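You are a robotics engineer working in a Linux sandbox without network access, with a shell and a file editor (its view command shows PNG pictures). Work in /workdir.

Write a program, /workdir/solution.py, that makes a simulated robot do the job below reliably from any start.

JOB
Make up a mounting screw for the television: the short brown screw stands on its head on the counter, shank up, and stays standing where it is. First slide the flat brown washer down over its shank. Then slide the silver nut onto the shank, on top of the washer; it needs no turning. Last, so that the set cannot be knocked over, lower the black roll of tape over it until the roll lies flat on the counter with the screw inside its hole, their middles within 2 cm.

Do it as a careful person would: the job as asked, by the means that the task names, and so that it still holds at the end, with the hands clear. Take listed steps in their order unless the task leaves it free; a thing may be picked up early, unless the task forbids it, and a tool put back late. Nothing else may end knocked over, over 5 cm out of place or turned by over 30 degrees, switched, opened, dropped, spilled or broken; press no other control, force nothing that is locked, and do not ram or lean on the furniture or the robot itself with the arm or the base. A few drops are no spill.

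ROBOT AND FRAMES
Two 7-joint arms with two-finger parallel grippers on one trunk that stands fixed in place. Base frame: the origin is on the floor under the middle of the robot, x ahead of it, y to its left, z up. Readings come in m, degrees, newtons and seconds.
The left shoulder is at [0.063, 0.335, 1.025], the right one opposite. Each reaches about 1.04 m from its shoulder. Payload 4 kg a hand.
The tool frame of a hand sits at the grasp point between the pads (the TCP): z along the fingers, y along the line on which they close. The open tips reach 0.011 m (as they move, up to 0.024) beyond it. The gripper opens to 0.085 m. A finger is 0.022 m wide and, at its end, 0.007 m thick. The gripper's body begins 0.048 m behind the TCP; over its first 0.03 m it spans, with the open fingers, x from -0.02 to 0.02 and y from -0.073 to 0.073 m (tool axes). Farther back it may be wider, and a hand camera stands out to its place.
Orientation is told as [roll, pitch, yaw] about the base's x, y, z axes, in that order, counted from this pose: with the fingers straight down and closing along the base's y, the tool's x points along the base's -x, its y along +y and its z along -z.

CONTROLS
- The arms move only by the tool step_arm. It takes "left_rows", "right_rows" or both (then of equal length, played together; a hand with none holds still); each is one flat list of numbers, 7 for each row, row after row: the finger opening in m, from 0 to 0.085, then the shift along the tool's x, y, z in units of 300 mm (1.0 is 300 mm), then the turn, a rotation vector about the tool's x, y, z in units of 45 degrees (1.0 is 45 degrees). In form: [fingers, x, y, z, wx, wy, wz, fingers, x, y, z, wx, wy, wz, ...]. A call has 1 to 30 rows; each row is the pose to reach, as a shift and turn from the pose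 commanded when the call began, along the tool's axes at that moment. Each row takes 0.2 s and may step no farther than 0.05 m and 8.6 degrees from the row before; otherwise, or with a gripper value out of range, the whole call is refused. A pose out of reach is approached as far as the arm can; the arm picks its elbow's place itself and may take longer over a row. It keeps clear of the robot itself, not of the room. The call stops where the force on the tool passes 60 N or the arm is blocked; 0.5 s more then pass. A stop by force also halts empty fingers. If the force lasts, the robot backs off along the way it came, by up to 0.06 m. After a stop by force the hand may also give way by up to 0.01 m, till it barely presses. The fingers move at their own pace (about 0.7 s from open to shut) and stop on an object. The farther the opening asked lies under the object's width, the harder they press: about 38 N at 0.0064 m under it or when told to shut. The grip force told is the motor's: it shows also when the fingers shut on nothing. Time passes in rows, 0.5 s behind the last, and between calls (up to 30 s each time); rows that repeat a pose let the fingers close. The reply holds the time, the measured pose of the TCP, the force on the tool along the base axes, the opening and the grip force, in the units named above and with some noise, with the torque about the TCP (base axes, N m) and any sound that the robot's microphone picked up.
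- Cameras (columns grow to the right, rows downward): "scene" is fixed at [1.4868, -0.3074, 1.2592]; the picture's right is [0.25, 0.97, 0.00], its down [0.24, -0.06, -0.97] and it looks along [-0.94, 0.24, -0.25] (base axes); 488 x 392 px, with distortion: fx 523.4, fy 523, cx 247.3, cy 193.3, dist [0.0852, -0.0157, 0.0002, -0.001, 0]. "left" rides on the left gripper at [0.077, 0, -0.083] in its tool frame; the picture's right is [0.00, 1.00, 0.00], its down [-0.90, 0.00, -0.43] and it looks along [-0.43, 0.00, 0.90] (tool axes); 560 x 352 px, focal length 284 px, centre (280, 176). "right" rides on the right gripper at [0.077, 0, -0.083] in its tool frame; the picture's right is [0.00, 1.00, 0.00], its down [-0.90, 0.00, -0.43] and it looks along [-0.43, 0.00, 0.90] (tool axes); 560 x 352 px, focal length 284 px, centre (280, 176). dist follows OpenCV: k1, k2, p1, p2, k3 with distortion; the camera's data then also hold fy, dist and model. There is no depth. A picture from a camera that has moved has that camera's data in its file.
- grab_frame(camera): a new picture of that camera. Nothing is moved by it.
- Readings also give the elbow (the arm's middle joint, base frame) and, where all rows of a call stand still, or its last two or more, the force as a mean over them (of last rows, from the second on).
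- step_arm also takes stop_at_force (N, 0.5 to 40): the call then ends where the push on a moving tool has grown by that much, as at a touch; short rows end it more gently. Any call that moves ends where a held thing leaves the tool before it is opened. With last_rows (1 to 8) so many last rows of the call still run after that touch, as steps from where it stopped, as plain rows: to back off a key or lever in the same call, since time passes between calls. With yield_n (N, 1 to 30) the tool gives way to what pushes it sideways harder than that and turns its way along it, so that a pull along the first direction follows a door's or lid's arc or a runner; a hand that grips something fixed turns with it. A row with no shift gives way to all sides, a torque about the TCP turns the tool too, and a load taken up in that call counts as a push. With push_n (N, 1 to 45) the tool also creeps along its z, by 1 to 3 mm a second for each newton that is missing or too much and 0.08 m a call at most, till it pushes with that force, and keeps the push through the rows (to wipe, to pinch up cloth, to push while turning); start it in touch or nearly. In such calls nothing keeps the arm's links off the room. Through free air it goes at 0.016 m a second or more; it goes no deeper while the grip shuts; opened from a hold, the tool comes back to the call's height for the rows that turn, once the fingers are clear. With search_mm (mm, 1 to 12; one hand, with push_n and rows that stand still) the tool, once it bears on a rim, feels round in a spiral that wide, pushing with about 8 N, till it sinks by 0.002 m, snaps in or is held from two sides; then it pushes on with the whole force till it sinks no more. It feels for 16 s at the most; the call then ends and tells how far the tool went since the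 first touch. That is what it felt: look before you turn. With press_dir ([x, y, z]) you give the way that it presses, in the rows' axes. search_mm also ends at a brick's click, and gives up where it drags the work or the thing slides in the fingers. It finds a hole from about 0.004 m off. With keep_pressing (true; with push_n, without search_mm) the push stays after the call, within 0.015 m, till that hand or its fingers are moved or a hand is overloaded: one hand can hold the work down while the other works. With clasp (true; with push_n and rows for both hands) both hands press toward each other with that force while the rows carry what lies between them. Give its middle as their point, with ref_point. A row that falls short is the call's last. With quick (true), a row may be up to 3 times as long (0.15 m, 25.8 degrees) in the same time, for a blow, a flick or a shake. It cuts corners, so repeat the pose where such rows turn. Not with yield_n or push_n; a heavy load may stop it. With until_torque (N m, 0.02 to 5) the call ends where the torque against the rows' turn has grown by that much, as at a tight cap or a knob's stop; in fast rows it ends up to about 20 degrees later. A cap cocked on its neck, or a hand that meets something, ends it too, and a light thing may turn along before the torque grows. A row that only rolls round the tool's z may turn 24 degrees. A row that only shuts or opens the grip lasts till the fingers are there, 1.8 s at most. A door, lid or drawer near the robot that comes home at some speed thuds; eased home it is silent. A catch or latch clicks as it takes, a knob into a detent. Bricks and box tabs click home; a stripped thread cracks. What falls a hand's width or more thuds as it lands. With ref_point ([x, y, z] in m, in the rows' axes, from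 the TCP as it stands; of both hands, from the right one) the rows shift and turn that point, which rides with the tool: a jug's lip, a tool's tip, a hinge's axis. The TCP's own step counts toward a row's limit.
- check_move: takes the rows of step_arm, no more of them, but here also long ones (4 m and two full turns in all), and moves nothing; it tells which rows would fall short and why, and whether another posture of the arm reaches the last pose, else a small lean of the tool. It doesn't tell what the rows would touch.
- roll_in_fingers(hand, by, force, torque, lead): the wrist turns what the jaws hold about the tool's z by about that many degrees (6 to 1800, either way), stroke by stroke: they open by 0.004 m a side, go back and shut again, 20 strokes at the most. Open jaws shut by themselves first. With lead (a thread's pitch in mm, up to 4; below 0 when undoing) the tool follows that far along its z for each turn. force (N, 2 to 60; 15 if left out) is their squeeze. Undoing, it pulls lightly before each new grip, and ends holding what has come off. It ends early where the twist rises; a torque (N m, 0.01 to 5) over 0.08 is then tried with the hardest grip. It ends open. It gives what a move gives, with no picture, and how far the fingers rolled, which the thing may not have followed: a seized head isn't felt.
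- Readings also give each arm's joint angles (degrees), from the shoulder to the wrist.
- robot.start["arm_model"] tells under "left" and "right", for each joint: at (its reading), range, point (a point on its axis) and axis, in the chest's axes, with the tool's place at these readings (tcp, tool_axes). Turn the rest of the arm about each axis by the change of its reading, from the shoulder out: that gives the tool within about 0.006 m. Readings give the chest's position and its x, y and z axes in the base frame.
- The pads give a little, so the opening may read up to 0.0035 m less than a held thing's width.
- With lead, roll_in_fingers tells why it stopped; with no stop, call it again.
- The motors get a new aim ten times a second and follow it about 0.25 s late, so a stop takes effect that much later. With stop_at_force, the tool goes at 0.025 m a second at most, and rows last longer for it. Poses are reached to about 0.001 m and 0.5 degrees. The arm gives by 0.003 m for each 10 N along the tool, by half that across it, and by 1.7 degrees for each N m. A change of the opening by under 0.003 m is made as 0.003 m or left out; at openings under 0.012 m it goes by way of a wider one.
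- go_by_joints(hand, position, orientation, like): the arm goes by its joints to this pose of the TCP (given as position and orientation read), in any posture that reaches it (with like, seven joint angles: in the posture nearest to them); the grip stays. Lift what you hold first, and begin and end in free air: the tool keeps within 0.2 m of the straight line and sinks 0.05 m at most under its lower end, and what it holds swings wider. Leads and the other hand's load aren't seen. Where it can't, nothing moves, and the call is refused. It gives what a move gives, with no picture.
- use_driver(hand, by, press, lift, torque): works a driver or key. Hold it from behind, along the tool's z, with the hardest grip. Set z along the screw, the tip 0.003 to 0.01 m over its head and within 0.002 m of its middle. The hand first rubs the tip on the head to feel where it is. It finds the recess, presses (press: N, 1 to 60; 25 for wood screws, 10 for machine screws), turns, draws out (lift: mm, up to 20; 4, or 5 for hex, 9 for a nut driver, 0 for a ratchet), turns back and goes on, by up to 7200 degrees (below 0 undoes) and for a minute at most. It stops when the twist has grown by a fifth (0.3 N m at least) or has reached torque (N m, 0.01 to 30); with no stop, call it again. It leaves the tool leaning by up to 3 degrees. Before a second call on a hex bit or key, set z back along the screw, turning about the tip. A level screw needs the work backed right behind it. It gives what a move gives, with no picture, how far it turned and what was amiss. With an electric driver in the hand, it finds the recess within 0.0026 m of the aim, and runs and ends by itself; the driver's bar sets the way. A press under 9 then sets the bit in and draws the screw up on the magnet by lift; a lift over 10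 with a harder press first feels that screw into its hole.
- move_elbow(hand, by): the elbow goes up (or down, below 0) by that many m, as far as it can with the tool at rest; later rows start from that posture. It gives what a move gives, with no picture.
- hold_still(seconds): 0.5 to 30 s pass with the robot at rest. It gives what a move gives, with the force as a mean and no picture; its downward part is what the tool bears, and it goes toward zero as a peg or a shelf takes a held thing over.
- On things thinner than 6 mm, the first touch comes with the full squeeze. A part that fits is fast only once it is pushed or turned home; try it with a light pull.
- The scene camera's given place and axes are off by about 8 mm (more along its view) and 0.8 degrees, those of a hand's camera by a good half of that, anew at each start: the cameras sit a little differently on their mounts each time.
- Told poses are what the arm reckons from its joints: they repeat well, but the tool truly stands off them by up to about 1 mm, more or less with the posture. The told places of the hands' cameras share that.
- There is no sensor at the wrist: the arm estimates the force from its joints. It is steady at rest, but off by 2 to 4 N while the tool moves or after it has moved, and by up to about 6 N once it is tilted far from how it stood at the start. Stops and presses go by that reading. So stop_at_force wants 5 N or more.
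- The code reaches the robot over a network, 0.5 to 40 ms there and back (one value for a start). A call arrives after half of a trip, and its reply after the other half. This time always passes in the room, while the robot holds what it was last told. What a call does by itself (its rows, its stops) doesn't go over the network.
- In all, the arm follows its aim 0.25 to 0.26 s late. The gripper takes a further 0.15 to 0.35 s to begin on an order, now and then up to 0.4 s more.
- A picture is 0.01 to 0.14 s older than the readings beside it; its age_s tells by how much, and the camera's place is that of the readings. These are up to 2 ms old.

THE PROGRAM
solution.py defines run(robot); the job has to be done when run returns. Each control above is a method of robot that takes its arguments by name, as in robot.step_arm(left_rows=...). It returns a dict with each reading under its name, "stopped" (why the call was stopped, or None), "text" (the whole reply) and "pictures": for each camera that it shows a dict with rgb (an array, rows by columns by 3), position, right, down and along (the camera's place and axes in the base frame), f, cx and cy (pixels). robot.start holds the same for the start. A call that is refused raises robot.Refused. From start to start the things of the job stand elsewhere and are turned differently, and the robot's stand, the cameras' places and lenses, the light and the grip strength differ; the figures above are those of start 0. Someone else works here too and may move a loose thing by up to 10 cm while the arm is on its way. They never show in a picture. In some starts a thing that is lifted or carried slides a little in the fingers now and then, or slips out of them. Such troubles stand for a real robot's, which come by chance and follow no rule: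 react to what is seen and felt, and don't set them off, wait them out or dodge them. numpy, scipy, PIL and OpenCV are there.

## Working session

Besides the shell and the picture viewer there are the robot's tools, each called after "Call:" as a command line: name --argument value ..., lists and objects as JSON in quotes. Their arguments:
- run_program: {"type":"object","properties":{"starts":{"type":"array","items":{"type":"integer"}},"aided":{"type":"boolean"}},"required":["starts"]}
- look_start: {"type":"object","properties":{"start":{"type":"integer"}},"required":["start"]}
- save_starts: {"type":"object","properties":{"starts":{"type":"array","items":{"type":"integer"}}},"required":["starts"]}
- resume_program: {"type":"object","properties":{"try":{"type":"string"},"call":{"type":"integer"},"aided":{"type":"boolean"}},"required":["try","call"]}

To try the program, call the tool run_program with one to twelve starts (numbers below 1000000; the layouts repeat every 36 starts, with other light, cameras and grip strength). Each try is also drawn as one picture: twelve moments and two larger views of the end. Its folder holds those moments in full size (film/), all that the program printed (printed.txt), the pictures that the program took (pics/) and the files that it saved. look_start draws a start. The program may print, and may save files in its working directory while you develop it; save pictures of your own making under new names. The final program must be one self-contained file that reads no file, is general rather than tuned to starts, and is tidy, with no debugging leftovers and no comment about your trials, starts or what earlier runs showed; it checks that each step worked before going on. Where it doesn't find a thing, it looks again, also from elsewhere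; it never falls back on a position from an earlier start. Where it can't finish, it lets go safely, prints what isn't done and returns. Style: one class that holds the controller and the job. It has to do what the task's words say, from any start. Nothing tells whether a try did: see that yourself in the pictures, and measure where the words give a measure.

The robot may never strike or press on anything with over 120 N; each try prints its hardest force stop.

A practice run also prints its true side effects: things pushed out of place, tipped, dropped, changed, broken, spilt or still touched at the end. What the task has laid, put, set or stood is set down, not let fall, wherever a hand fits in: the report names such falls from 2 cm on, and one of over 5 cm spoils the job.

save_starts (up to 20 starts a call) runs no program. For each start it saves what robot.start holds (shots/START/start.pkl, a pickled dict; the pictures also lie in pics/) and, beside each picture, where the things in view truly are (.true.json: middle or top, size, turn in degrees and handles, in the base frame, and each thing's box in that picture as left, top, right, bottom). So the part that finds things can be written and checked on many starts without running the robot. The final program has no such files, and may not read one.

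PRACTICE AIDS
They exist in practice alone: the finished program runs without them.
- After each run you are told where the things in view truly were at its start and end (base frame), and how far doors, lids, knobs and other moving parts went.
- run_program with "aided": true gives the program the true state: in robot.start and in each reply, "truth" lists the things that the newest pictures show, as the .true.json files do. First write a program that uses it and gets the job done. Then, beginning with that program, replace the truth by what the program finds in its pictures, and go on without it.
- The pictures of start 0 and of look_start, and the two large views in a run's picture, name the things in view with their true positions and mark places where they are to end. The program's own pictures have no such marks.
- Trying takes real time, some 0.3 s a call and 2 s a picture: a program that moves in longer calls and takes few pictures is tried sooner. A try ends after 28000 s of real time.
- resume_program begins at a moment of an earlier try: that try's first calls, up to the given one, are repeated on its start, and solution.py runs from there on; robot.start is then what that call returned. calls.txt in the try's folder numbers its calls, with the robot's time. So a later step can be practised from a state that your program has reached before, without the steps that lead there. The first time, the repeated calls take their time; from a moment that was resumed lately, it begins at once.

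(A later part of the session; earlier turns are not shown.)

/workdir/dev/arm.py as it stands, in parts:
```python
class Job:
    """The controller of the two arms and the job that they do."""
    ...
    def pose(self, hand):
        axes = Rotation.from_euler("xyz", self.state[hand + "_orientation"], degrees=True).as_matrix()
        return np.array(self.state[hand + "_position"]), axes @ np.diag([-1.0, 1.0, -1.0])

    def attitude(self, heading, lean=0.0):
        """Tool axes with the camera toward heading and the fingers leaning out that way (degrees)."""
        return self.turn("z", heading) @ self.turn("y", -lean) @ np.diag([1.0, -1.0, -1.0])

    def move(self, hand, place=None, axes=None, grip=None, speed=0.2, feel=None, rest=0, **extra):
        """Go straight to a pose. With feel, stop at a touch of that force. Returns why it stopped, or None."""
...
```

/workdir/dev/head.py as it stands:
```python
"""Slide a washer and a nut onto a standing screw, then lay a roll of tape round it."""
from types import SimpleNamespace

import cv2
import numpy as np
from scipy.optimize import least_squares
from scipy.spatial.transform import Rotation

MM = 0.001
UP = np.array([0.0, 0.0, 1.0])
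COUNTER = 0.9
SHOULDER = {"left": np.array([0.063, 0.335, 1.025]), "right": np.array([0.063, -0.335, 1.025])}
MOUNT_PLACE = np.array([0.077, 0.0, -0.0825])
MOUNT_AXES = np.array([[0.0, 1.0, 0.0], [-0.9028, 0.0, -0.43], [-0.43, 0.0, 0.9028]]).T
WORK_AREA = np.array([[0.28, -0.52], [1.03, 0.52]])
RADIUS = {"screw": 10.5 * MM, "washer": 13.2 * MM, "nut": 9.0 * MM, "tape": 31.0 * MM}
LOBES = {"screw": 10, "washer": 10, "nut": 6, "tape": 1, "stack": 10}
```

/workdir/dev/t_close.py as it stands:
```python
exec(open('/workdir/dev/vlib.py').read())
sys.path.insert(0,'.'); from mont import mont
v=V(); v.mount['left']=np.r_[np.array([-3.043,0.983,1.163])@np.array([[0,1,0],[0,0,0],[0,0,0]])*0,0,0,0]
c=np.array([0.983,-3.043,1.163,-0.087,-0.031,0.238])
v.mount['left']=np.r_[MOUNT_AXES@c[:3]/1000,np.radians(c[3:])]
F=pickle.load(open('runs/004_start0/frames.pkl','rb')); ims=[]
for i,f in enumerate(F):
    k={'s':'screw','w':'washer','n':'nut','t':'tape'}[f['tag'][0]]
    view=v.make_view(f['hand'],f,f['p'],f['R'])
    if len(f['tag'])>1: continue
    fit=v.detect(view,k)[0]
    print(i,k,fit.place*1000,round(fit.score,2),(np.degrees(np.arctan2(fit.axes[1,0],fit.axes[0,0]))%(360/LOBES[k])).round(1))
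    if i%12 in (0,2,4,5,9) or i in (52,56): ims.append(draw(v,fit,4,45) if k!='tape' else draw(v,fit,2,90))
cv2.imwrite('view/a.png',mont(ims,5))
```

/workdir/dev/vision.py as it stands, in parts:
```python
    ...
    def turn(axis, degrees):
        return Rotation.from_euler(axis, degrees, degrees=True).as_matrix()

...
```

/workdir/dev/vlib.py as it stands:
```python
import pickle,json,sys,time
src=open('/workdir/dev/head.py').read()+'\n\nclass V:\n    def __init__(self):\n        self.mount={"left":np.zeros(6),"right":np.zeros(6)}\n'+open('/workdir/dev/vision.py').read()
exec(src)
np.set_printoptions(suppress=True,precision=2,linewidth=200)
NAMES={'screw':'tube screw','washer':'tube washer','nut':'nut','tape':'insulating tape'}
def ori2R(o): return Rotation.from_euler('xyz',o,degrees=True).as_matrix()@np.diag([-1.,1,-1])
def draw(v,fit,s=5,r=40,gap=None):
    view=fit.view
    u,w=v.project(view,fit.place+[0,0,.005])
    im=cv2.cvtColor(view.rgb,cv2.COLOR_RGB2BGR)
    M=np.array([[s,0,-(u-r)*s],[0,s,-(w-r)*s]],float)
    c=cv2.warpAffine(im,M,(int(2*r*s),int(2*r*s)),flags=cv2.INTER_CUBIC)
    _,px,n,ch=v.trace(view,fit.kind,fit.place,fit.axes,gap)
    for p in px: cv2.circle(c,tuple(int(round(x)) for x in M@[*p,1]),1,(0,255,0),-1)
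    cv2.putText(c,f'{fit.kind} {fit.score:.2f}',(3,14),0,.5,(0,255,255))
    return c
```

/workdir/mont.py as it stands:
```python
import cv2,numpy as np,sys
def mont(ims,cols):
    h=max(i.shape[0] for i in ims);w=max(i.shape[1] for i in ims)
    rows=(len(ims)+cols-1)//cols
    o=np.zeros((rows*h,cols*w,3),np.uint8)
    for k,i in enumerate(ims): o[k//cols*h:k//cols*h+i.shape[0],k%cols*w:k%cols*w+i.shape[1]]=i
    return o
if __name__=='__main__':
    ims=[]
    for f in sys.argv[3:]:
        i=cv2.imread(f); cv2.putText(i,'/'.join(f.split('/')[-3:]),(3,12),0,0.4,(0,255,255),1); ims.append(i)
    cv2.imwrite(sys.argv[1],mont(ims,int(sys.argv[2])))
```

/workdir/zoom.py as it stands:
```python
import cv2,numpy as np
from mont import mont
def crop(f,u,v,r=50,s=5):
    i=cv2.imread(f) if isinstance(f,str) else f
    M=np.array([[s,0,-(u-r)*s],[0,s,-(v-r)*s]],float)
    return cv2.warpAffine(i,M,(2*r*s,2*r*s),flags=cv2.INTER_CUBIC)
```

View /workdir/start0/pics/000_scene.png

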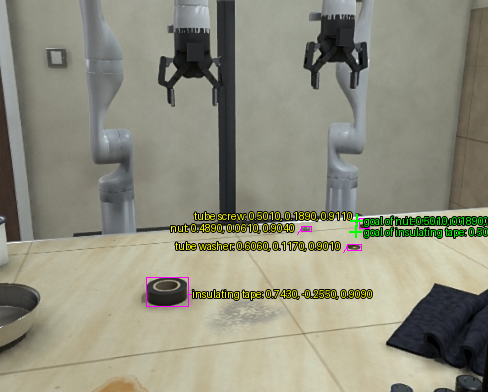

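View /workdir/view/a.png

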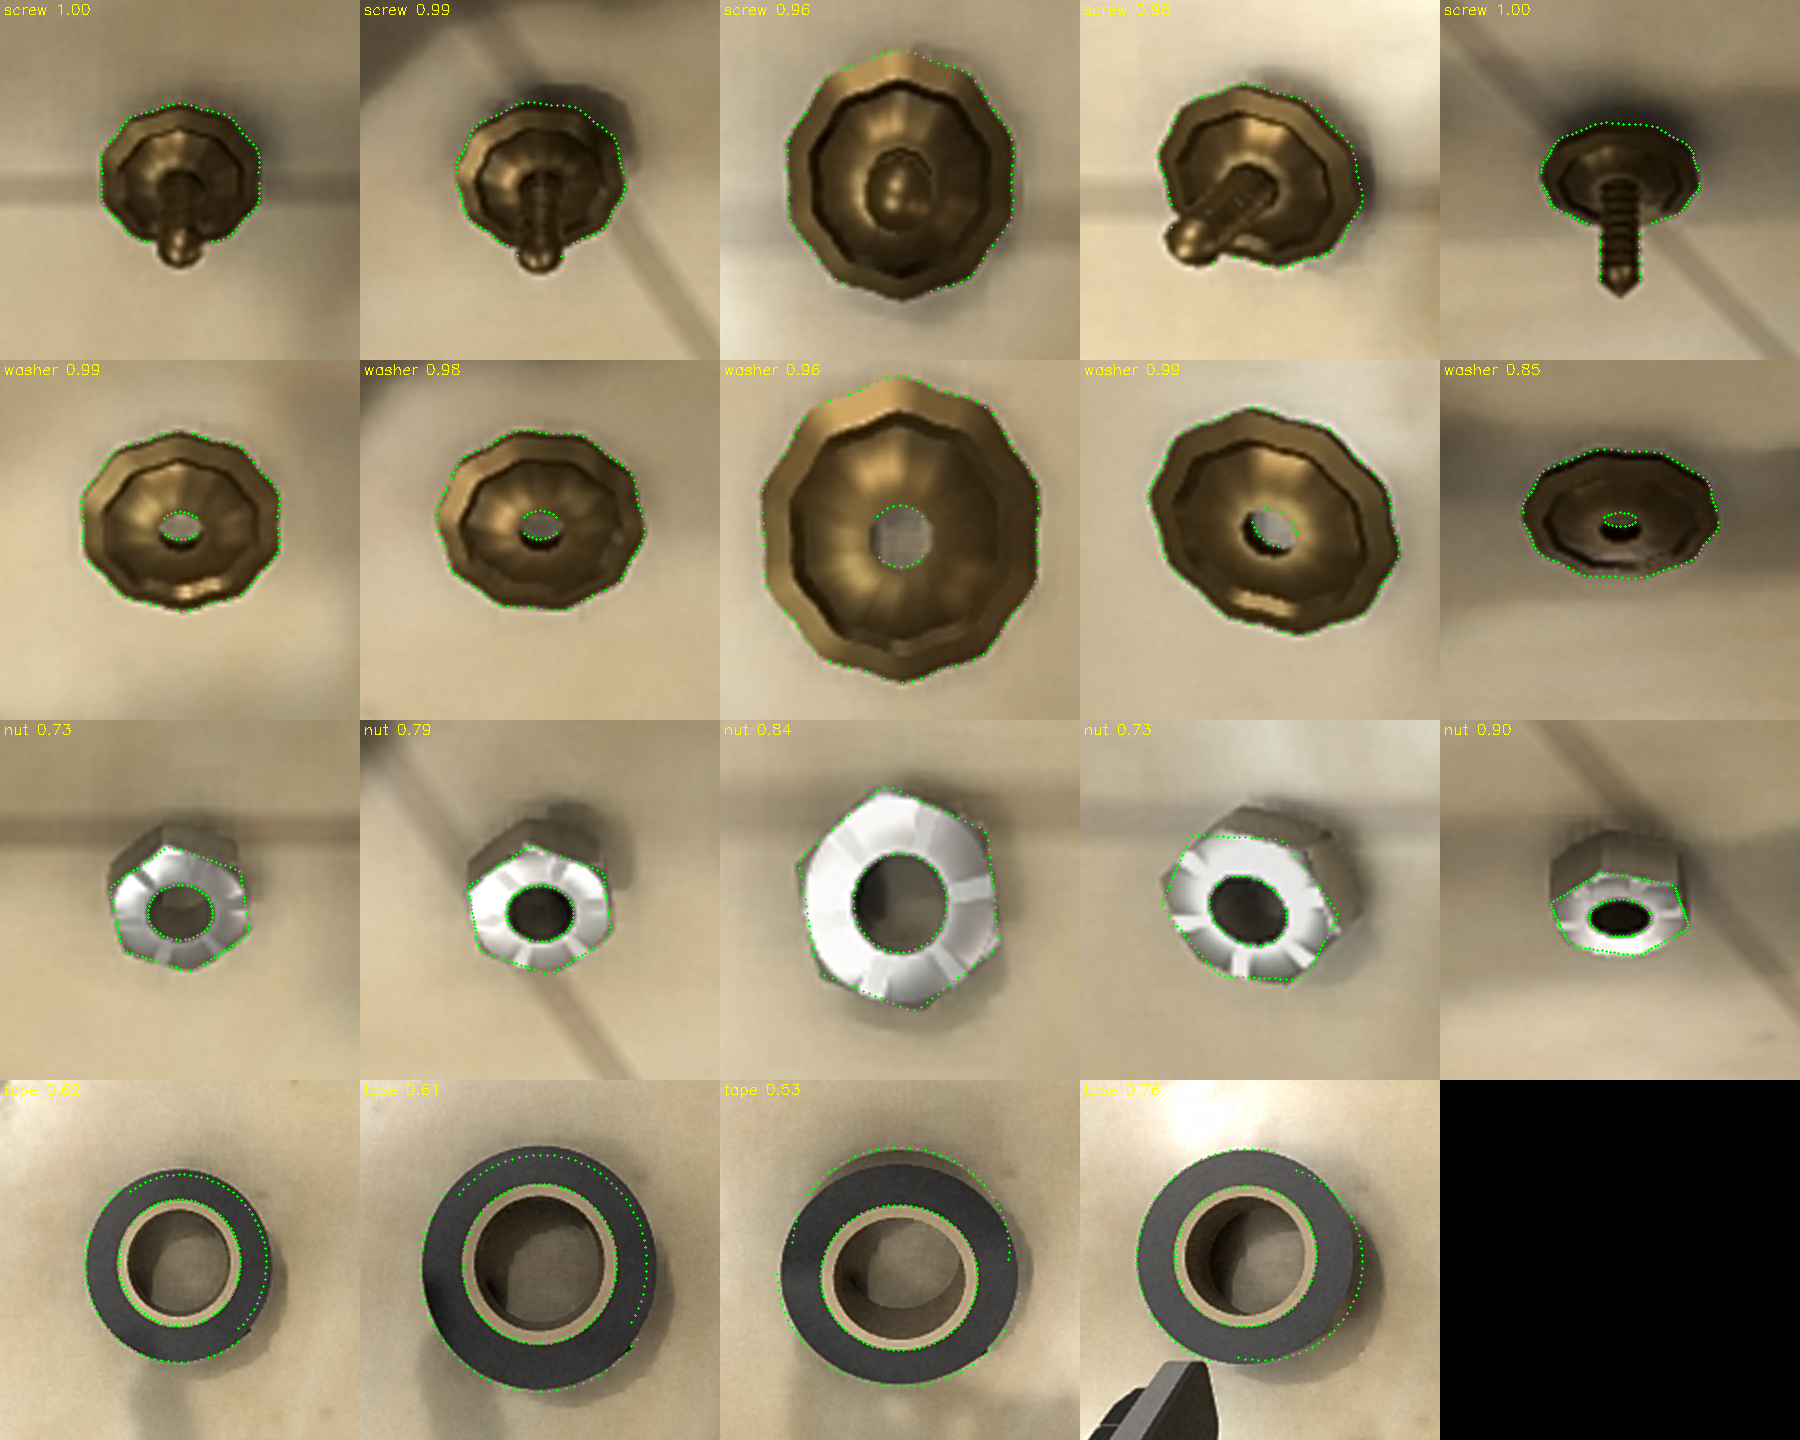

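```bash
cd /workdir && cat > dev/reach.py <<'E'
import json,glob,numpy as np
N={'screw':'tube screw','washer':'tube washer','nut':'nut','tape':'insulating tape'}
for i in range(36):
    th={t['name']:t for t in json.load(open(f'shots/{i}/pics/000_scene.true.json'))['things']}
    o=f'{i:2d} '
    for k,n in N.items():
        c=np.array(th[n]['centre'][:2])
        o+=f"{k} ({c[0]:.2f},{c[1]:5.2f}) L{np.hypot(*(c-[.063,.335])):.2f} R{np.hypot(*(c-[.063,-.335])):.2f} | "
    print(o)
E
python3 dev/reach.py; python3 dev/t_close.py | tail -14; python3 - <<'E'
import pickle,pprint
s=pickle.load(open('/workdir/shots/0/start.pkl','rb'))
print(s.keys()); pprint.pprint(s['arm_model']['left'],width=200)
E
```

```text
 0 screw (0.50, 0.19) L0.46 R0.68 | washer (0.61, 0.12) L0.59 R0.71 | nut (0.49, 0.06) L0.51 R0.58 | tape (0.74,-0.26) L0.90 R0.68 | 
 1 screw (0.45, 0.17) L0.42 R0.63 | washer (0.46,-0.01) L0.52 R0.51 | nut (0.60, 0.05) L0.61 R0.66 | tape (0.65,-0.06) L0.71 R0.65 | 
 2 screw (0.48, 0.20) L0.44 R0.68 | washer (0.41, 0.26) L0.36 R0.69 | nut (0.44,-0.03) L0.53 R0.49 | tape (0.81,-0.24) L0.94 R0.75 | 
 3 screw (0.52,-0.13) L0.66 R0.50 | washer (0.47, 0.08) L0.48 R0.59 | nut (0.58,-0.18) L0.74 R0.54 | tape (0.74,-0.36) L0.98 R0.68 | 
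 4 screw (0.44, 0.06) L0.47 R0.54 | washer (0.43,-0.05) L0.53 R0.47 | nut (0.52, 0.09) L0.52 R0.63 | tape (0.72,-0.36) L0.96 R0.66 | 
 5 screw (0.41,-0.04) L0.52 R0.46 | washer (0.53, 0.13) L0.51 R0.65 | nut (0.42,-0.30) L0.73 R0.36 | tape (0.67,-0.38) L0.94 R0.61 | 
 6 screw (0.42, 0.18) L0.39 R0.62 | washer (0.60, 0.29) L0.53 R0.82 | nut (0.40,-0.34) L0.76 R0.34 | tape (0.87,-0.12) L0.93 R0.84 | 
 7 screw (0.51,-0.04) L0.58 R0.53 | washer (0.41,-0.07) L0.54 R0.43 | nut (0.60,-0.12) L0.70 R0.58 | tape (0.82,-0.31) L1.00 R0.76 | 
 8 screw (0.53,-0.06) L0.61 R0.54 | washer (0.56, 0.31) L0.50 R0.82 | nut (0.37,-0.14) L0.57 R0.36 | tape (0.71,-0.24) L0.87 R0.66 | 
 9 screw (0.51, 0.12) L0.49 R0.63 | washer (0.45, 0.37) L0.39 R0.80 | nut (0.43,-0.02) L0.51 R0.49 | tape (0.84,-0.22) L0.96 R0.79 | 
10 screw (0.43, 0.16) L0.41 R0.61 | washer (0.46, 0.24) L0.41 R0.70 | nut (0.44,-0.15) L0.61 R0.42 | tape (0.73,-0.10) L0.79 R0.70 | 
11 screw (0.45,-0.04) L0.54 R0.49 | washer (0.53, 0.22) L0.48 R0.72 | nut (0.48,-0.28) L0.74 R0.42 | tape (0.75,-0.18) L0.86 R0.71 | 
12 screw (0.65, 0.14) L0.62 R0.76 | washer (0.67, 0.26) L0.61 R0.85 | nut (0.48,-0.20) L0.68 R0.44 | tape (0.69,-0.11) L0.77 R0.67 | 
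13 screw (0.52, 0.24) L0.47 R0.74 | washer (0.59, 0.07) L0.59 R0.66 | nut (0.47,-0.36) L0.80 R0.41 | tape (0.72,-0.12) L0.80 R0.69 | 
14 screw (0.55, 0.01) L0.58 R0.60 | washer (0.52, 0.13) L0.51 R0.65 | nut (0.59,-0.16) L0.72 R0.55 | tape (0.86,-0.18) L0.94 R0.81 | 
15 screw (0.54, 0.26) L0.48 R0.76 | washer (0.61, 0.20) L0.56 R0.76 | nut (0.53,-0.13) L0.66 R0.51 | tape (0.64,-0.10) L0.73 R0.62 | 
16 screw (0.45,-0.22) L0.67 R0.40 | washer (0.53,-0.09) L0.63 R0.53 | nut (0.39,-0.22) L0.64 R0.34 | tape (0.84,-0.10) L0.90 R0.81 | 
17 screw (0.52,-0.21) L0.71 R0.47 | washer (0.57,-0.10) L0.67 R0.56 | nut (0.43,-0.17) L0.63 R0.40 | tape (0.87,-0.27) L1.01 R0.81 | 
18 screw (0.57,-0.26) L0.78 R0.51 | washer (0.63, 0.03) L0.65 R0.68 | nut (0.60,-0.36) L0.88 R0.54 | tape (0.82,-0.31) L0.99 R0.75 | 
19 screw (0.54,-0.04) L0.60 R0.56 | washer (0.44, 0.28) L0.38 R0.72 | nut (0.51,-0.08) L0.61 R0.52 | tape (0.66,-0.23) L0.82 R0.61 | 
20 screw (0.49, 0.22) L0.44 R0.70 | washer (0.42, 0.30) L0.36 R0.73 | nut (0.43,-0.34) L0.77 R0.37 | tape (0.85,-0.30) L1.01 R0.79 | 
21 screw (0.47, 0.15) L0.45 R0.64 | washer (0.67, 0.28) L0.61 R0.86 | nut (0.68,-0.02) L0.71 R0.69 | tape (0.88,-0.24) L1.01 R0.83 | 
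22 screw (0.61,-0.18) L0.76 R0.57 | washer (0.50,-0.08) L0.60 R0.50 | nut (0.67,-0.20) L0.81 R0.62 | tape (0.78,-0.18) L0.88 R0.74 | 
23 screw (0.56,-0.04) L0.62 R0.58 | washer (0.59,-0.09) L0.68 R0.58 | nut (0.50,-0.26) L0.73 R0.44 | tape (0.66,-0.37) L0.93 R0.60 | 
24 screw (0.42, 0.14) L0.41 R0.59 | washer (0.54, 0.17) L0.51 R0.69 | nut (0.45,-0.39) L0.82 R0.39 | tape (0.76,-0.23) L0.90 R0.70 | 
25 screw (0.58, 0.17) L0.54 R0.72 | washer (0.62, 0.06) L0.62 R0.69 | nut (0.52, 0.03) L0.55 R0.59 | tape (0.85,-0.17) L0.94 R0.81 | 
26 screw (0.56,-0.03) L0.62 R0.59 | washer (0.49, 0.17) L0.46 R0.66 | nut (0.55,-0.18) L0.70 R0.51 | tape (0.79,-0.22) L0.91 R0.73 | 
27 screw (0.57, 0.17) L0.53 R0.72 | washer (0.56, 0.25) L0.50 R0.77 | nut (0.47,-0.23) L0.70 R0.42 | tape (0.82,-0.19) L0.92 R0.77 | 
28 screw (0.59,-0.07) L0.66 R0.59 | washer (0.50, 0.19) L0.46 R0.68 | nut (0.46,-0.12) L0.60 R0.45 | tape (0.65,-0.25) L0.83 R0.60 | 
29 screw (0.50, 0.22) L0.45 R0.71 | washer (0.61, 0.05) L0.61 R0.67 | nut (0.53,-0.25) L0.75 R0.47 | tape (0.84,-0.12) L0.90 R0.81 | 
30 screw (0.45,-0.11) L0.59 R0.45 | washer (0.56, 0.30) L0.50 R0.81 | nut (0.44,-0.29) L0.73 R0.38 | tape (0.84,-0.20) L0.94 R0.78 | 
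31 screw (0.53, 0.26) L0.47 R0.75 | washer (0.60, 0.16) L0.57 R0.73 | nut (0.64,-0.24) L0.81 R0.58 | tape (0.73,-0.27) L0.90 R0.67 | 
32 screw (0.49, 0.13) L0.48 R0.64 | washer (0.41, 0.31) L0.34 R0.73 | nut (0.43,-0.20) L0.65 R0.39 | tape (0.86,-0.13) L0.92 R0.82 | 
33 screw (0.62,-0.23) L0.79 R0.56 | washer (0.38,-0.06) L0.51 R0.43 | nut (0.38,-0.35) L0.75 R0.32 | tape (0.81,-0.20) L0.92 R0.76 | 
34 screw (0.55, 0.16) L0.52 R0.70 | washer (0.66, 0.06) L0.65 R0.71 | nut (0.66, 0.00) L0.68 R0.69 | tape (0.93,-0.12) L0.98 R0.89 | 
35 screw (0.50,-0.09) L0.61 R0.50 | washer (0.49,-0.02) L0.55 R0.53 | nut (0.57, 0.06) L0.57 R0.64 | tape (0.63,-0.21) L0.79 R0.58 | 
30 nut [488.77  61.02 900.  ] 0.87 8.8
31 nut [488.82  60.6  900.  ] 0.84 10.7
32 nut [489.17  60.94 900.  ] 0.87 14.7
33 nut [489.12  60.85 900.  ] 0.9 13.7
34 nut [488.86  61.22 900.  ] 0.77 7.3
35 nut [489.13  60.92 900.  ] 0.77 3.8
52 tape [ 746.08 -251.45  900.  ] 0.73 1.0
53 tape [ 746.16 -251.84  900.  ] 0.72 8.8
54 tape [ 747.01 -254.74  900.  ] 0.75 353.8
55 tape [ 743.38 -250.7   900.  ] 0.72 7.9
56 tape [ 746.27 -252.32  900.  ] 0.51 356.1
57 tape [ 745.43 -252.63  900.  ] 0.75 5.5
58 tape [ 745.63 -251.37  900.  ] 0.64 7.2
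59 tape [ 746.26 -252.2   900.  ] 0.75 354.0
dict_keys(['stopped', 'text', 't', 'left_position', 'left_orientation', 'left_wrist_force', 'left_moment', 'left_width', 'left_grasp_force', 'left_joint angles', 'left_elbow', 'right_position', 'right_orientation', 'right_wrist_force', 'right_moment', 'right_width', 'right_grasp_force', 'right_joint angles', 'right_elbow', 'chest position', 'chest axes', 'pictures', 'arm_model'])
{'at': [32.04, 0.24, 3.08, 78.64, -0.03, 101.12, 151.04],
 'axis': [[0.0, 0.0, -1.0], [0.5305, 0.8477, 0.0], [0.0035, -0.0022, 1.0], [0.4841, 0.875, 0.0002], [0.8585, -0.475, 0.193], [0.4842, 0.875, -0.0003], [0.0, -0.0003, -1.0]],
 'point': [[0.06, 0.33, -0.1284], [0.0629, 0.3346, 0.0], [0.067, 0.3395, 0.2104], [0.0646, 0.3335, 0.4208], [0.2405, 0.2289, 0.461], [0.3313, 0.1784, 0.4814], [0.3312, 0.1782, 0.314]],
 'range': [[-175.0, 175.0], [-126.0, 126.0], [-175.0, 175.0], [2.0, 145.0], [-175.0, 175.0], [-117.0, 117.0], [-175.0, 175.0]],
 'slides': [False, False, False, False, False, False, False],
 'tcp': [0.3312, 0.1782, 0.1719],
 'tool_axes': [[-1.0, 0.0, 0.0], [0.0, 1.0, -0.0003], [0.0, -0.0003, -1.0]]}
```

```bash
cd /workdir && cat > dev/e6.py <<'E'

def run(robot):
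    np.set_printoptions(suppress=True,precision=2,linewidth=200)
    j=Job(robot); h='left'
    j.move('right',[.35,-.35,1.15])
    j.move(h,[.45,.25,1.12],j.attitude(-90)); j.move(h,[.5,.2,1.05],j.attitude(-20))
    for P,lean in (([.45,.25,1.0],0),([.6,.1,1.0],0),([.6,.1,1.0],20)):
        P=np.array(P); az=np.degrees(np.arctan2(P[1]-.335,P[0]-.063)); R=j.attitude(az,lean); fr=j.turn('z',az)
        j.move(h,P+UP*.01,R,grip=.03)
        for up,speed in ((6,.01),(6,.003),(15,.025)):
            rows=[]
            for k in range(10):
                j.move(h,P+UP*up*MM,speed=.05)
                r=[]
                j.move(h,P,speed=speed); r+=list(fr.T@(j.pose(h)[0]-P)*1000)
                j.move(h,P-UP*1.5*MM,speed=speed); r+=list(fr.T@(j.pose(h)[0]-P)*1000)
                j.move(h,P-UP*4*MM,speed=speed); r+=list(fr.T@(j.pose(h)[0]-P)*1000)
                rows.append(r)
            rows=np.array(rows)
            print(P,lean,up,speed,'mean',rows.mean(0),'sd',rows.std(0),'sd of step',(rows[:,3:5]-rows[:,:2]).std(0))
E
cat dev/head.py dev/arm.py dev/vision.py dev/e6.py > solution.py; cat dev/e3.py; head -c 3000 runs/005_start0/printed.txt
```

```text
def run(robot):
    b=Base(robot); h='left'
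    b.move(h,[.45,.2,1.12],pose_R(-90))
    b.move(h,[.55,.25,1.0],pose_R(0),g=.026)
    cmd=np.zeros(3); p0=b.p(h)
    def rel(d,n=1,**kw):
        nonlocal cmd
        d=np.array(d)/1000.; cmd=cmd+d
        t=pose_R(0).T@d; rows=[]
        for i in range(1,n+1): rows+=[.026,*(t*i/n/.3),0,0,0]
        o=b.up(robot.step_arm(left_rows=[float(x) for x in rows],**kw))
        print((d*1000).round(2),'err',((b.p(h)-p0-cmd)*1000).round(1),o[h+'_orientation'],o[h+'_wrist_force'],o[h+'_joint angles'],o['t'],o['stopped'])
    for i in range(8): rel([0,0,-2])
    print()
    for i in range(8): rel([0.2,0,0])
    for i in range(8): rel([-0.2,0,0])
    print()
    for i in range(8): rel([0,0.2,0])
    for i in range(8): rel([0,-0.2,0])
    print()
    rel([0,0,20],2)
    for i in range(4): rel([0,0,-2])
    for i in range(4): rel([0.2,0,-1])
    for i in range(4): rel([-0.2,0,-1])
    for i in range(4): rel([0,.2,-1])
    for i in range(4): rel([0,-.2,-1])
    print()
    rel([0,0,30],2)
    for i in range(8): rel([0,0,-3],3,stop_at_force=5)
    print()
    rel([0,0,30],2)
    for i in range(3): rel([0,0,-10],10,stop_at_force=5)
    for i in range(3):
        o=b.up(robot.hold_still(seconds=2)); print(((b.p(h)-p0-cmd)*1000).round(1),o[h+'_orientation'])
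move left [0.45 0.2  1.12] -> [0.4503, 0.2005, 1.1197] [0.1, -0.1, 90.2] F [0.6, -0.9, -0.3] w 0.0853 0.2 j [27.7, 13.3, 12.7, 77.8, -2.8, 89.3, 74.5] None [] 3.0
move left [0.55 0.25 1.  ] -> [0.5497, 0.2495, 0.9998] [0.4, 0.2, 179.9] F [-1.5, -0.4, -1.5] w 0.026 0.0 j [27.9, 29.0, 30.9, 79.9, -15.3, 75.0, 3.8] None [] 5.9
[ 0.  0. -2.] err [ 0.  -0.2  0.7] [0.3, 0.2, 179.8] [0.6, 1.0, -2.0] [28.0, 28.9, 30.8, 80.2, -15.3, 74.7, 3.9] 6.6 None
[ 0.  0. -2.] err [ 0.2 -0.3  0.4] [0.3, 0.2, 179.7] [0.7, -0.7, -0.9] [27.9, 29.1, 30.8, 80.4, -15.3, 74.4, 4.0] 7.4 None
[ 0.  0. -2.] err [ 0.3 -0.3  0.5] [0.4, 0.3, 179.7] [-0.6, -0.6, -0.6] [27.9, 29.2, 30.7, 80.6, -15.4, 74.0, 4.0] 8.1 None
[ 0.  0. -2.] err [ 0.2 -0.5 -0. ] [0.3, 0.2, 179.7] [-1.0, -1.7, -1.0] [27.9, 29.3, 30.7, 80.9, -15.4, 73.7, 4.1] 8.8 None
[ 0.  0. -2.] err [ 0.4 -0.3  0.5] [0.3, 0.2, 179.7] [-1.3, -0.6, -1.7] [27.9, 29.4, 30.6, 81.1, -15.5, 73.4, 4.1] 9.6 None
[ 0.  0. -2.] err [ 0.1 -0.4  0.1] [0.4, 0.2, 179.7] [0.1, -0.3, -0.2] [27.9, 29.5, 30.6, 81.4, -15.5, 73.1, 4.2] 10.3 None
[ 0.  0. -2.] err [ 0.3 -0.3  1. ] [0.4, 0.3, 179.7] [0.3, -0.5, -0.6] [27.8, 29.5, 30.5, 81.5, -15.6, 72.8, 4.2] 11.0 None
[ 0.  0. -2.] err [ 0.4 -0.2  0.7] [0.3, 0.2, 179.8] [0.1, -0.7, -0.2] [27.8, 29.6, 30.5, 81.8, -15.6, 72.5, 4.3] 11.8 None

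[0.2 0.  0. ] err [ 0.2 -0.2  0.9] [0.3, 0.3, 179.7] [0.2, -0.7, -0.1] [27.8, 29.6, 30.5, 81.8, -15.6, 72.5, 4.3] 12.5 None
[0.2 0.  0. ] err [ 0.  -0.2  0.9] [0.3, 0.3, 179.8] [0.0, -0.7, 0.2] [27.8, 29.6, 30.5, 81.8, -15.6, 72.5, 4.3] 13.2 None
[0.2 0.  0. ] err [ 0.6 -0.7  1. ] [0.3, 0.3, 179.8] [0.7, -1.2, -1.0] [27.8, 29.7, 30.5, 81.5, -15.6, 72.6, 4.2] 14.0 None
[0.2 0.  0. ] err [ 0.4 -0.6  0.9] [0.3, 0.3, 179.8] [0.6, -0.9, -0.8] [27.8, 29.7, 30.5, 81.6, -15.6, 72.6, 4.2] 14.7 None
[0.2 0.  0. ] err [ 0.2 -0.6  0.9] [0.3, 0.3, 179.8] [0.6, -0.9, -0.7] [27.8, 29.7, 30.5, 81.6, -15.6, 72.6, 4.2] 15.4 None
[0.2 0.  0. ] err [-0.  -0.6  0.9] [0.3, 0.3, 179.7] [0.4, -0.8, -1.0] [27.8, 29.7, 30.5, 81.6, -15.6, 72.6, 4.2] 16.2 None
[0.2 0.  0. ] err [-0.2 -0.6  0.9] [0.3, 0.3, 179.7] [0.4, -1.0, -0.9] [27.8, 29.7, 30.5, 81.6, -15.6, 72.6, 4.2] 16.9 None
[0.2 0.  0. ] err [ 0.7 -0.7  0.8] [0.3, 0.2, 179.8] [1.6, 0.3, -1.0] [27.7, 29.9, 30.4, 81.3, -15.7, 72.7, 4.2] 17.7 None
[-0.2  0.   0. ] err [ 0.9 -0.7  0.7] [0.3, 0.3, 179.8] [1.6, 0.3, -0.9] [27.7, 29.9, 30.4, 81.3, -15.7, 72.7, 4.2] 18.4 None
[-0.2  0.   0. ] err [-0.3 -0.5  1.1] [0.3, 0.3, 179.7] [1.7, 0.3, -2.0] [27.8, 29.7, 30.4, 81.6, -15.6, 72.6, 4.2] 19.1 None
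[-0.2  0.   0. ] err [ 0.  -0.5  1.1] [0.3, 0.3, 179.8] [1.8, 0.4, -2.0] [27.8, 29.7, 30.4, 81.6, -15.6, 72.6, 4.2] 19.9 None
[-0.2  0.   0. ] err [ 0.2 -0.6  1. ] [0.3, 0.3, 179.7] [1.7, 0.2, -2.0] [27.8, 29.7, 30.4, 81.6, -15.6, 72.6, 4.2] 20.6 None
[-0.2  0.   0. ] err [ 0.4 -0.5  1. ] [0.3, 0.3, 179.8] [1.5, 0.5, -2.1] [27.8, 29.7, 30.4, 81.6, -15.6, 72.6, 4.2] 21.3 None
[-0.2  0.   0. ] err [ 0.6 -0.5  1. ] [0.3, 0.3, 179.7] [1.7, 0.
```

Call:
run_program --starts '[15]' --aided true

```text
start 15: the program ran to its end; ended at 423 s after 366 calls; force stops 0; side effects: none; picture: runs/008_start15/film.png
truly, at the start (base frame, m): tube washer middle [0.607, 0.196, 0.901], turned -104.0 degrees; tube screw middle [0.535, 0.264, 0.911], turned -90.0 degrees; nut middle [0.529, -0.128, 0.904], turned -42.0 degrees; insulating tape middle [0.643, -0.105, 0.909], turned -157.0 degrees; counter front strip top [0.51, 0.075, 0.9], turned -90.0 degrees
truly, at the end (base frame, m): tube washer middle [0.607, 0.196, 0.901], turned -104.0 degrees; tube screw middle [0.535, 0.264, 0.911], turned -90.0 degrees; nut middle [0.529, -0.128, 0.904], turned -42.0 degrees; insulating tape middle [0.643, -0.105, 0.909], turned -157.0 degrees; counter front strip top [0.51, 0.075, 0.9], turned -90.0 degrees; cross-head screwdriver middle [0.876, 0.33, 0.913], turned 16.0 degrees; black rag middle [0.904, 0.153, 0.91], its own corners [[0.748, 0.168, 0.903], [0.897, 0.004, 0.903], [1.063, 0.16, 0.901], [0.903, 0.204, 0.908]], 60% lying open; enamel mug middle [0.47, -0.555, 0.94], turned 180.0 degrees; water bottle middle [0.59, -0.555, 1.006], turned -90.0 degrees; flat screwdriver middle [0.827, 0.437, 0.912], turned 32.0 degrees; stove kettle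 middle [0.495, -0.705, 1.012], turned 180.0 degrees
[0.45 0.25 1.  ] 0 6 0.01 mean [ 0.04 -0.08 -0.23  0.07 -0.06 -1.45  0.2  -0.05 -4.07] sd [0.15 0.17 0.17 0.15 0.2  0.17 0.18 0.18 0.32] sd of step [0.12 0.12]
[0.45 0.25 1.  ] 0 6 0.003 mean [-0.36 -0.15 -0.05 -0.24  0.01 -1.64 -0.2  -0.1  -3.92] sd [0.14 0.3  0.38 0.17 0.34 0.28 0.21 0.3  0.35] sd of step [0.14 0.4 ]
[0.45 0.25 1.  ] 0 15 0.025 mean [ 0.09 -0.18 -0.2  -0.   -0.16 -1.47  0.21 -0.2  -3.97] sd [0.12 0.2  0.17 0.19 0.16 0.21 0.09 0.17 0.13] sd of step [0.18 0.14]
[0.6 0.1 1. ] 0 6 0.01 mean [-0.29  0.37  0.02 -0.15  0.4  -1.23  0.08  0.37 -3.93] sd [0.17 0.14 0.21 0.15 0.11 0.32 0.21 0.13 0.34] sd of step [0.21 0.11]
[0.6 0.1 1. ] 0 6 0.003 mean [-0.17  0.19  0.32 -0.2   0.26 -1.31 -0.15  0.22 -3.81] sd [0.2  0.26 0.33 0.24 0.25 0.21 0.26 0.21 0.3 ] sd of step [0.09 0.17]
[0.6 0.1 1. ] 0 15 0.025 mean [-0.07  0.01 -0.16 -0.06 -0.04 -1.15  0.07  0.02 -3.74] sd [0.16 0.24 0.29 0.15 0.24 0.19 0.12 0.27 0.17] sd of step [0.13 0.15]
[0.6 0.1 1. ] 20 6 0.01 mean [-0.83  0.07  0.22 -0.71  0.16 -0.88 -0.58  0.16 -3.46] sd [0.36 0.2  0.31 0.38 0.17 0.21 0.45 0.18 0.18] sd of step [0.1 0.1]
[0.6 0.1 1. ] 20 6 0.003 mean [-2.2  -0.    1.11 -2.12  0.05 -0.31 -1.97  0.01 -3.02] sd [0.41 0.24 0.38 0.37 0.27 0.31 0.44 0.21 0.3 ] sd of step [0.11 0.18]
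[0.6 0.1 1. ] 20 15 0.025 mean [-2.92  0.02  1.63 -2.86  0.03  0.62 -2.52  0.03 -1.87] sd [0.15 0.21 0.36 0.1  0.28 0.22 0.14 0.28 0.41] sd of step [0.09 0.14]
```

```bash
cd /workdir && python3 - <<'E'
import pickle,numpy as np
for i in range(36):
    s=pickle.load(open(f'/workdir/shots/{i}/start.pkl','rb'))
    o=f'{i:2d}'
    for h,y in (('left',.335),('right',-.335)):
        p=s[h+'_position']; az=np.degrees(np.arctan2(p[1]-y,p[0]-.063))
        o+=f" | az {az:5.0f} {[round(x) for x in s[h+'_joint angles']]} {s[h+'_orientation']}"
    print(o)
E
```

```text
 0 | az   -30 [32, 0, 3, 79, 0, 101, 151] [0.0, 0.0, 0.0] | az    33 [11, 4, -23, 81, 2, 95, 146] [0.0, 0.0, 0.0]
 1 | az   -17 [-36, 12, -65, 86, 11, 89, 152] [0.0, 0.0, 0.0] | az    35 [31, 6, -4, 77, 0, 98, 146] [0.0, 0.0, 0.0]
 2 | az   -16 [-46, 27, -96, 85, 27, 97, 134] [0.1, -0.1, 0.0] | az    24 [-13, 17, -49, 80, 13, 89, 145] [0.0, 0.0, -0.2]
 3 | az   -30 [23, 36, -16, 47, 9, 98, 146] [-0.1, 0.0, 0.0] | az     7 [108, -25, 64, 80, 23, 110, 142] [0.1, 0.0, 0.0]
 4 | az   -41 [41, 12, 2, 68, 0, 99, 141] [0.0, 0.0, 0.0] | az    14 [122, -29, 74, 92, 28, 96, 132] [0.1, 0.2, -0.1]
 5 | az   -36 [28, 27, -16, 46, 8, 108, 140] [0.0, 0.0, 0.0] | az   -12 [53, 16, 86, 88, -16, 90, -147] [0.0, -0.1, 0.0]
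 6 | az   -24 [-1, 14, -32, 73, 7, 96, 150] [0.0, 0.0, -0.2] | az    28 [5, 18, -31, 72, 9, 92, 145] [0.0, 0.0, 0.0]
 7 | az   -40 [39, 12, 1, 69, 0, 100, 142] [0.1, 0.3, -0.2] | az    15 [-48, 21, -90, 82, 21, 97, 141] [0.0, -0.1, -0.1]
 8 | az    40 [-23, 5, 20, 80, -2, 96, -138] [0.1, 0.1, 0.1] | az    34 [32, 4, 0, 78, 0, 98, 148] [0.0, 0.0, 0.0]
 9 | az   -21 [-7, 11, -34, 86, 6, 85, 154] [0.0, 0.1, -0.1] | az    38 [36, 9, -1, 73, 0, 97, 143] [0.0, 0.0, 0.0]
10 | az   -31 [31, 1, 2, 77, 0, 102, 150] [0.0, 0.0, 0.0] | az    23 [-2, 13, -32, 76, 7, 92, 151] [0.0, -0.1, -0.2]
11 | az   -36 [31, 7, -4, 75, 0, 98, 145] [0.0, 0.1, 0.0] | az    18 [-41, 22, -84, 84, 22, 93, 138] [0.0, -0.1, 0.0]
12 | az   -19 [-35, 20, -77, 78, 19, 97, 141] [0.0, 0.0, 0.0] | az    31 [29, 2, -1, 75, 0, 103, 150] [0.0, 0.0, 0.0]
13 | az   -37 [28, 8, -10, 75, 1, 97, 143] [0.0, 0.0, 0.0] | az    33 [32, 4, 0, 74, 0, 102, 148] [0.0, 0.0, 0.0]
14 | az   -23 [1, 12, -28, 74, 6, 95, 152] [0.1, 0.0, -0.1] | az    18 [132, -19, 92, 77, 19, 102, 143] [0.0, -0.2, -0.1]
15 | az   -19 [5, 7, -15, 84, 2, 89, 160] [0.0, 0.1, 0.0] | az    30 [15, 20, -23, 70, 8, 92, 144] [0.0, 0.0, 0.0]
16 | az   -37 [28, 28, -18, 51, 8, 102, 138] [0.0, 0.1, 0.1] | az    11 [118, -30, 68, 92, 28, 99, 132] [0.0, 0.0, -0.1]
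17 | az   -34 [24, 22, -15, 65, 6, 94, 143] [0.1, 0.1, 0.0] | az     7 [112, -30, 62, 88, 28, 105, 134] [0.0, 0.0, 0.0]
18 | az   -30 [19, 36, -23, 53, 13, 94, 143] [0.0, 0.0, 0.0] | az    11 [113, -24, 71, 88, 23, 99, 140] [0.0, 0.1, 0.0]
19 | az   -37 [34, 8, -3, 70, 0, 101, 144] [0.0, 0.0, 0.0] | az    24 [-4, 14, -36, 76, 8, 92, 149] [0.0, 0.0, -0.2]
20 | az   -28 [2, 19, -36, 81, 11, 83, 143] [-0.1, 0.0, 0.0] | az    25 [-9, 19, -46, 84, 14, 83, 142] [0.0, 0.0, 0.0]
21 | az    47 [-49, 4, -2, 85, 0, 91, -132] [0.0, 0.0, 0.1] | az    35 [31, 6, -4, 76, 0, 98, 145] [0.0, 0.0, 0.0]
22 | az   -42 [42, 14, 2, 70, 0, 97, 140] [-0.1, -0.1, -0.1] | az    -1 [117, -33, 77, 84, 33, 102, 146] [0.0, 0.0, 0.2]
23 | az   -31 [20, 37, -24, 51, 14, 94, 142] [0.0, 0.0, 0.0] | az     3 [104, -28, 56, 83, 25, 111, 138] [-0.2, -0.1, -0.1]
24 | az   -26 [8, 15, -24, 74, 6, 92, 149] [0.0, 0.0, -0.1] | az    12 [120, -26, 71, 82, 26, 106, 136] [0.0, -0.1, 0.0]
25 | az   -20 [-36, 26, -86, 84, 26, 93, 133] [-0.1, -0.1, 0.0] | az    22 [-17, 14, -49, 84, 11, 87, 148] [0.0, 0.0, 0.0]
26 | az   -34 [26, 5, -8, 74, 1, 100, 146] [0.0, 0.0, -0.1] | az    33 [32, 3, 0, 80, 0, 97, 148] [0.0, 0.0, 0.0]
27 | az   -34 [29, 4, -4, 78, 0, 98, 147] [0.0, 0.0, 0.0] | az    34 [32, 4, 0, 76, 0, 100, 148] [0.0, 0.0, 0.0]
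28 | az   -39 [38, 11, 0, 72, 0, 97, 142] [0.0, 0.0, 0.0] | az    18 [133, -17, 95, 79, 18, 99, 145] [-0.1, -0.2, 0.0]
29 | az   -21 [-30, 21, -71, 86, 20, 88, 139] [-0.1, -0.1, 0.0] | az    33 [32, 3, 0, 79, 0, 98, 148] [0.0, 0.0, 0.0]
30 | az   -38 [37, 10, 0, 77, 0, 93, 143] [0.0, 0.0, 0.0] | az    20 [-29, 18, -68, 81, 17, 92, 143] [0.0, 0.0, 0.0]
31 | az   -31 [19, 2, -12, 82, 0, 97, 149] [0.0, 0.0, 0.0] | az    29 [36, -1, 8, 78, 0, 103, 152] [0.0, 0.0, 0.0]
32 | az   -34 [30, 5, -3, 72, 0, 103, 147] [0.0, -0.1, -0.1] | az    36 [36, 7, 1, 78, 0, 95, 145] [0.0, -0.1, -0.2]
33 | az   -34 [30, 40, -11, 43, 7, 97, 143] [0.1, 0.0, 0.0] | az    -3 [115, -34, 74, 86, 34, 102, 144] [0.0, -0.1, -0.1]
34 | az   -32 [32, 3, 0, 75, 0, 102, 149] [0.0, 0.0, 0.0] | az    26 [-2, 17, -38, 77, 11, 89, 145] [0.0, 0.0, 0.0]
35 | az   -29 [8, 20, -29, 79, 10, 84, 143] [0.0, 0.1, 0.0] | az    18 [132, -18, 92, 78, 19, 101, 144] [0.0, 0.0, 0.0]
```

```bash
cd /workdir && python3 mont.py view/b.png 4 shots/{5,8,12,16,19,21,24,28,31,33,34,35}/pics/000_scene.png
```

```text
(no output)
```

View /workdir/view/b.png

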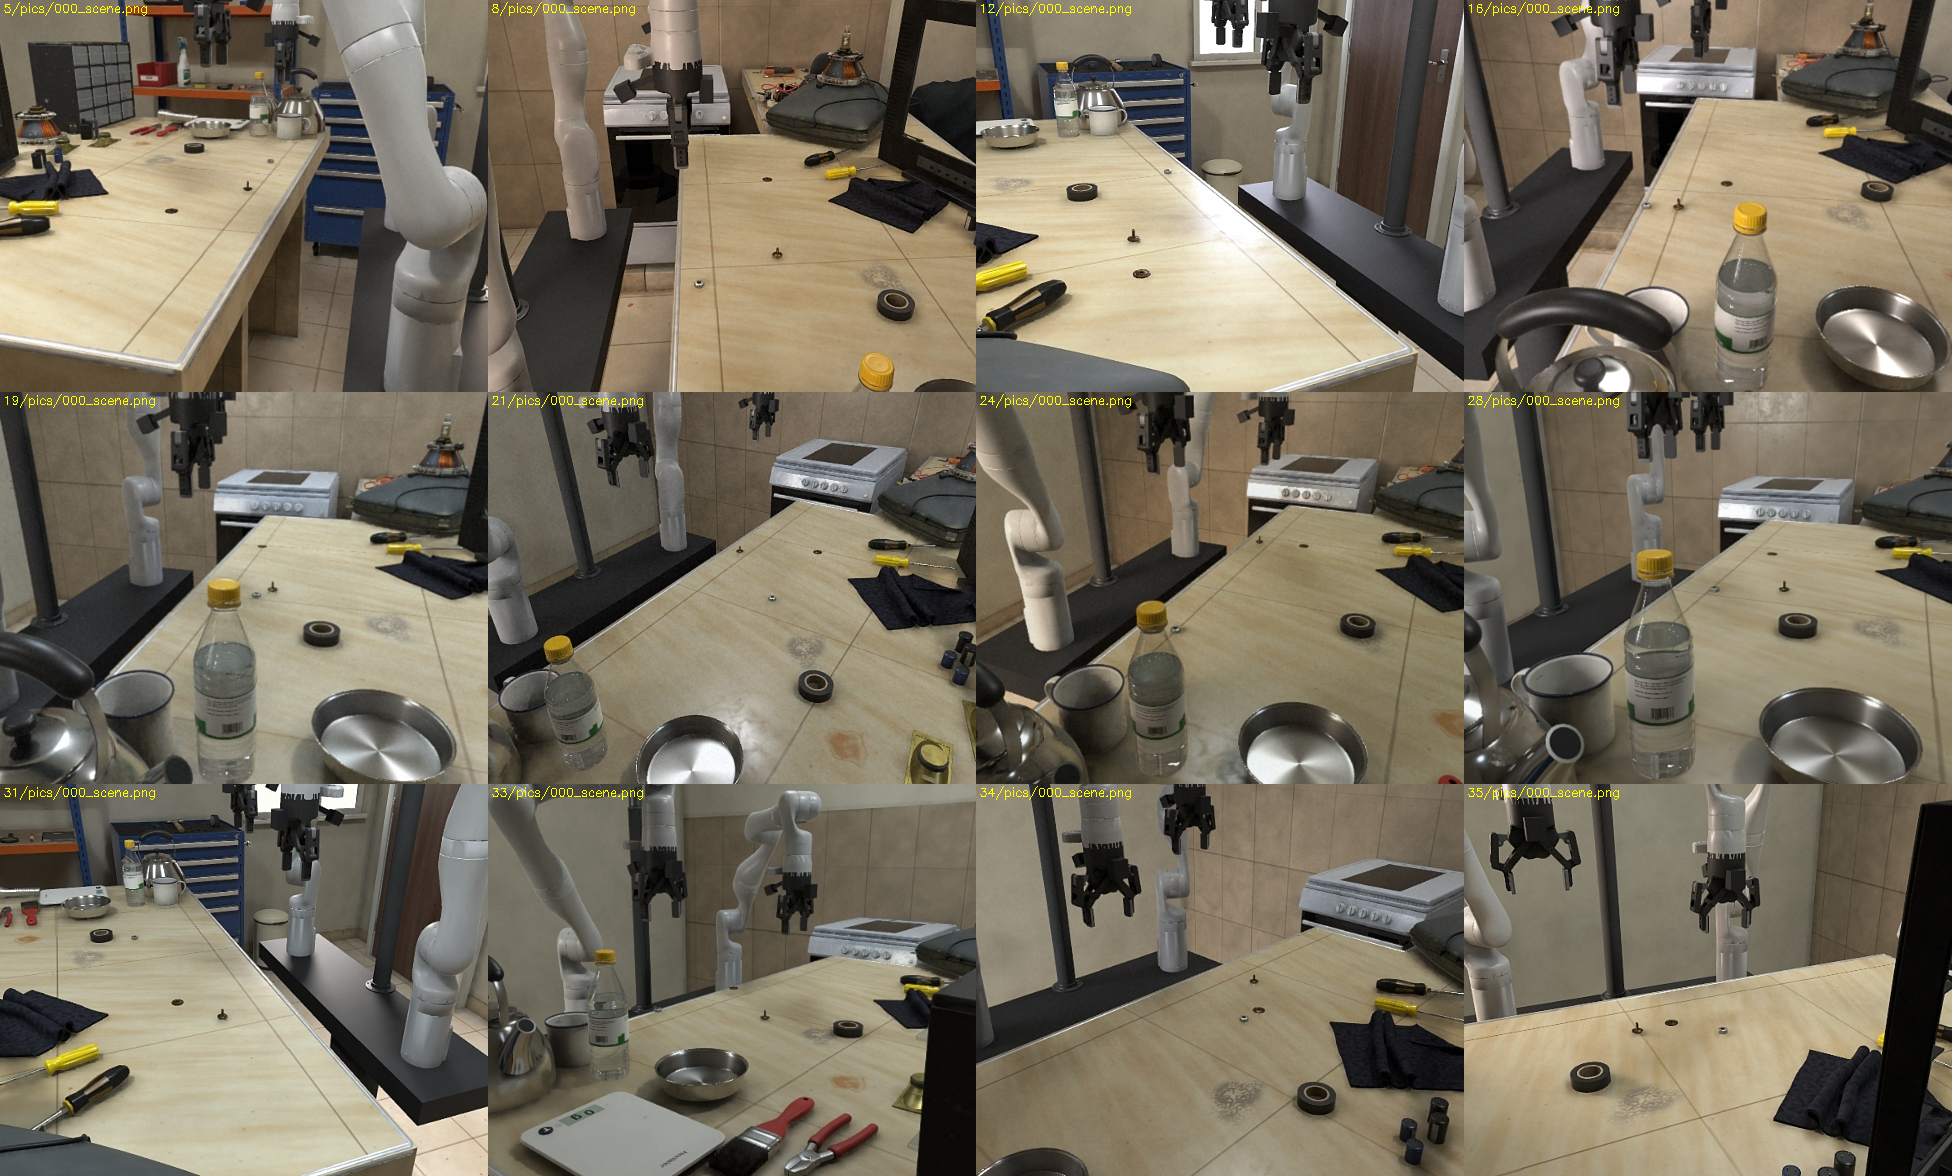

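```bash
cd /workdir && python3 - <<'E'
import json,cv2,numpy as np
from mont import mont
from zoom import crop
ims=[]
for i in (16,24,8,6,33,17):
  for cam in ('right','scene'):
    th={t['name']:t for t in json.load(open(f'shots/{i}/pics/000_{cam}.true.json'))['things']}
    b=th['nut']['box']; c=crop(f'shots/{i}/pics/000_{cam}.png',(b[0]+b[2])/2,(b[1]+b[3])/2,40,5)
    cv2.putText(c,f'{i} {cam} {th["nut"]["centre"]}',(3,14),0,.5,(0,255,255)); ims.append(c)
cv2.imwrite('view/b.png',mont(ims,4))
E
```

```text
(no output)
```

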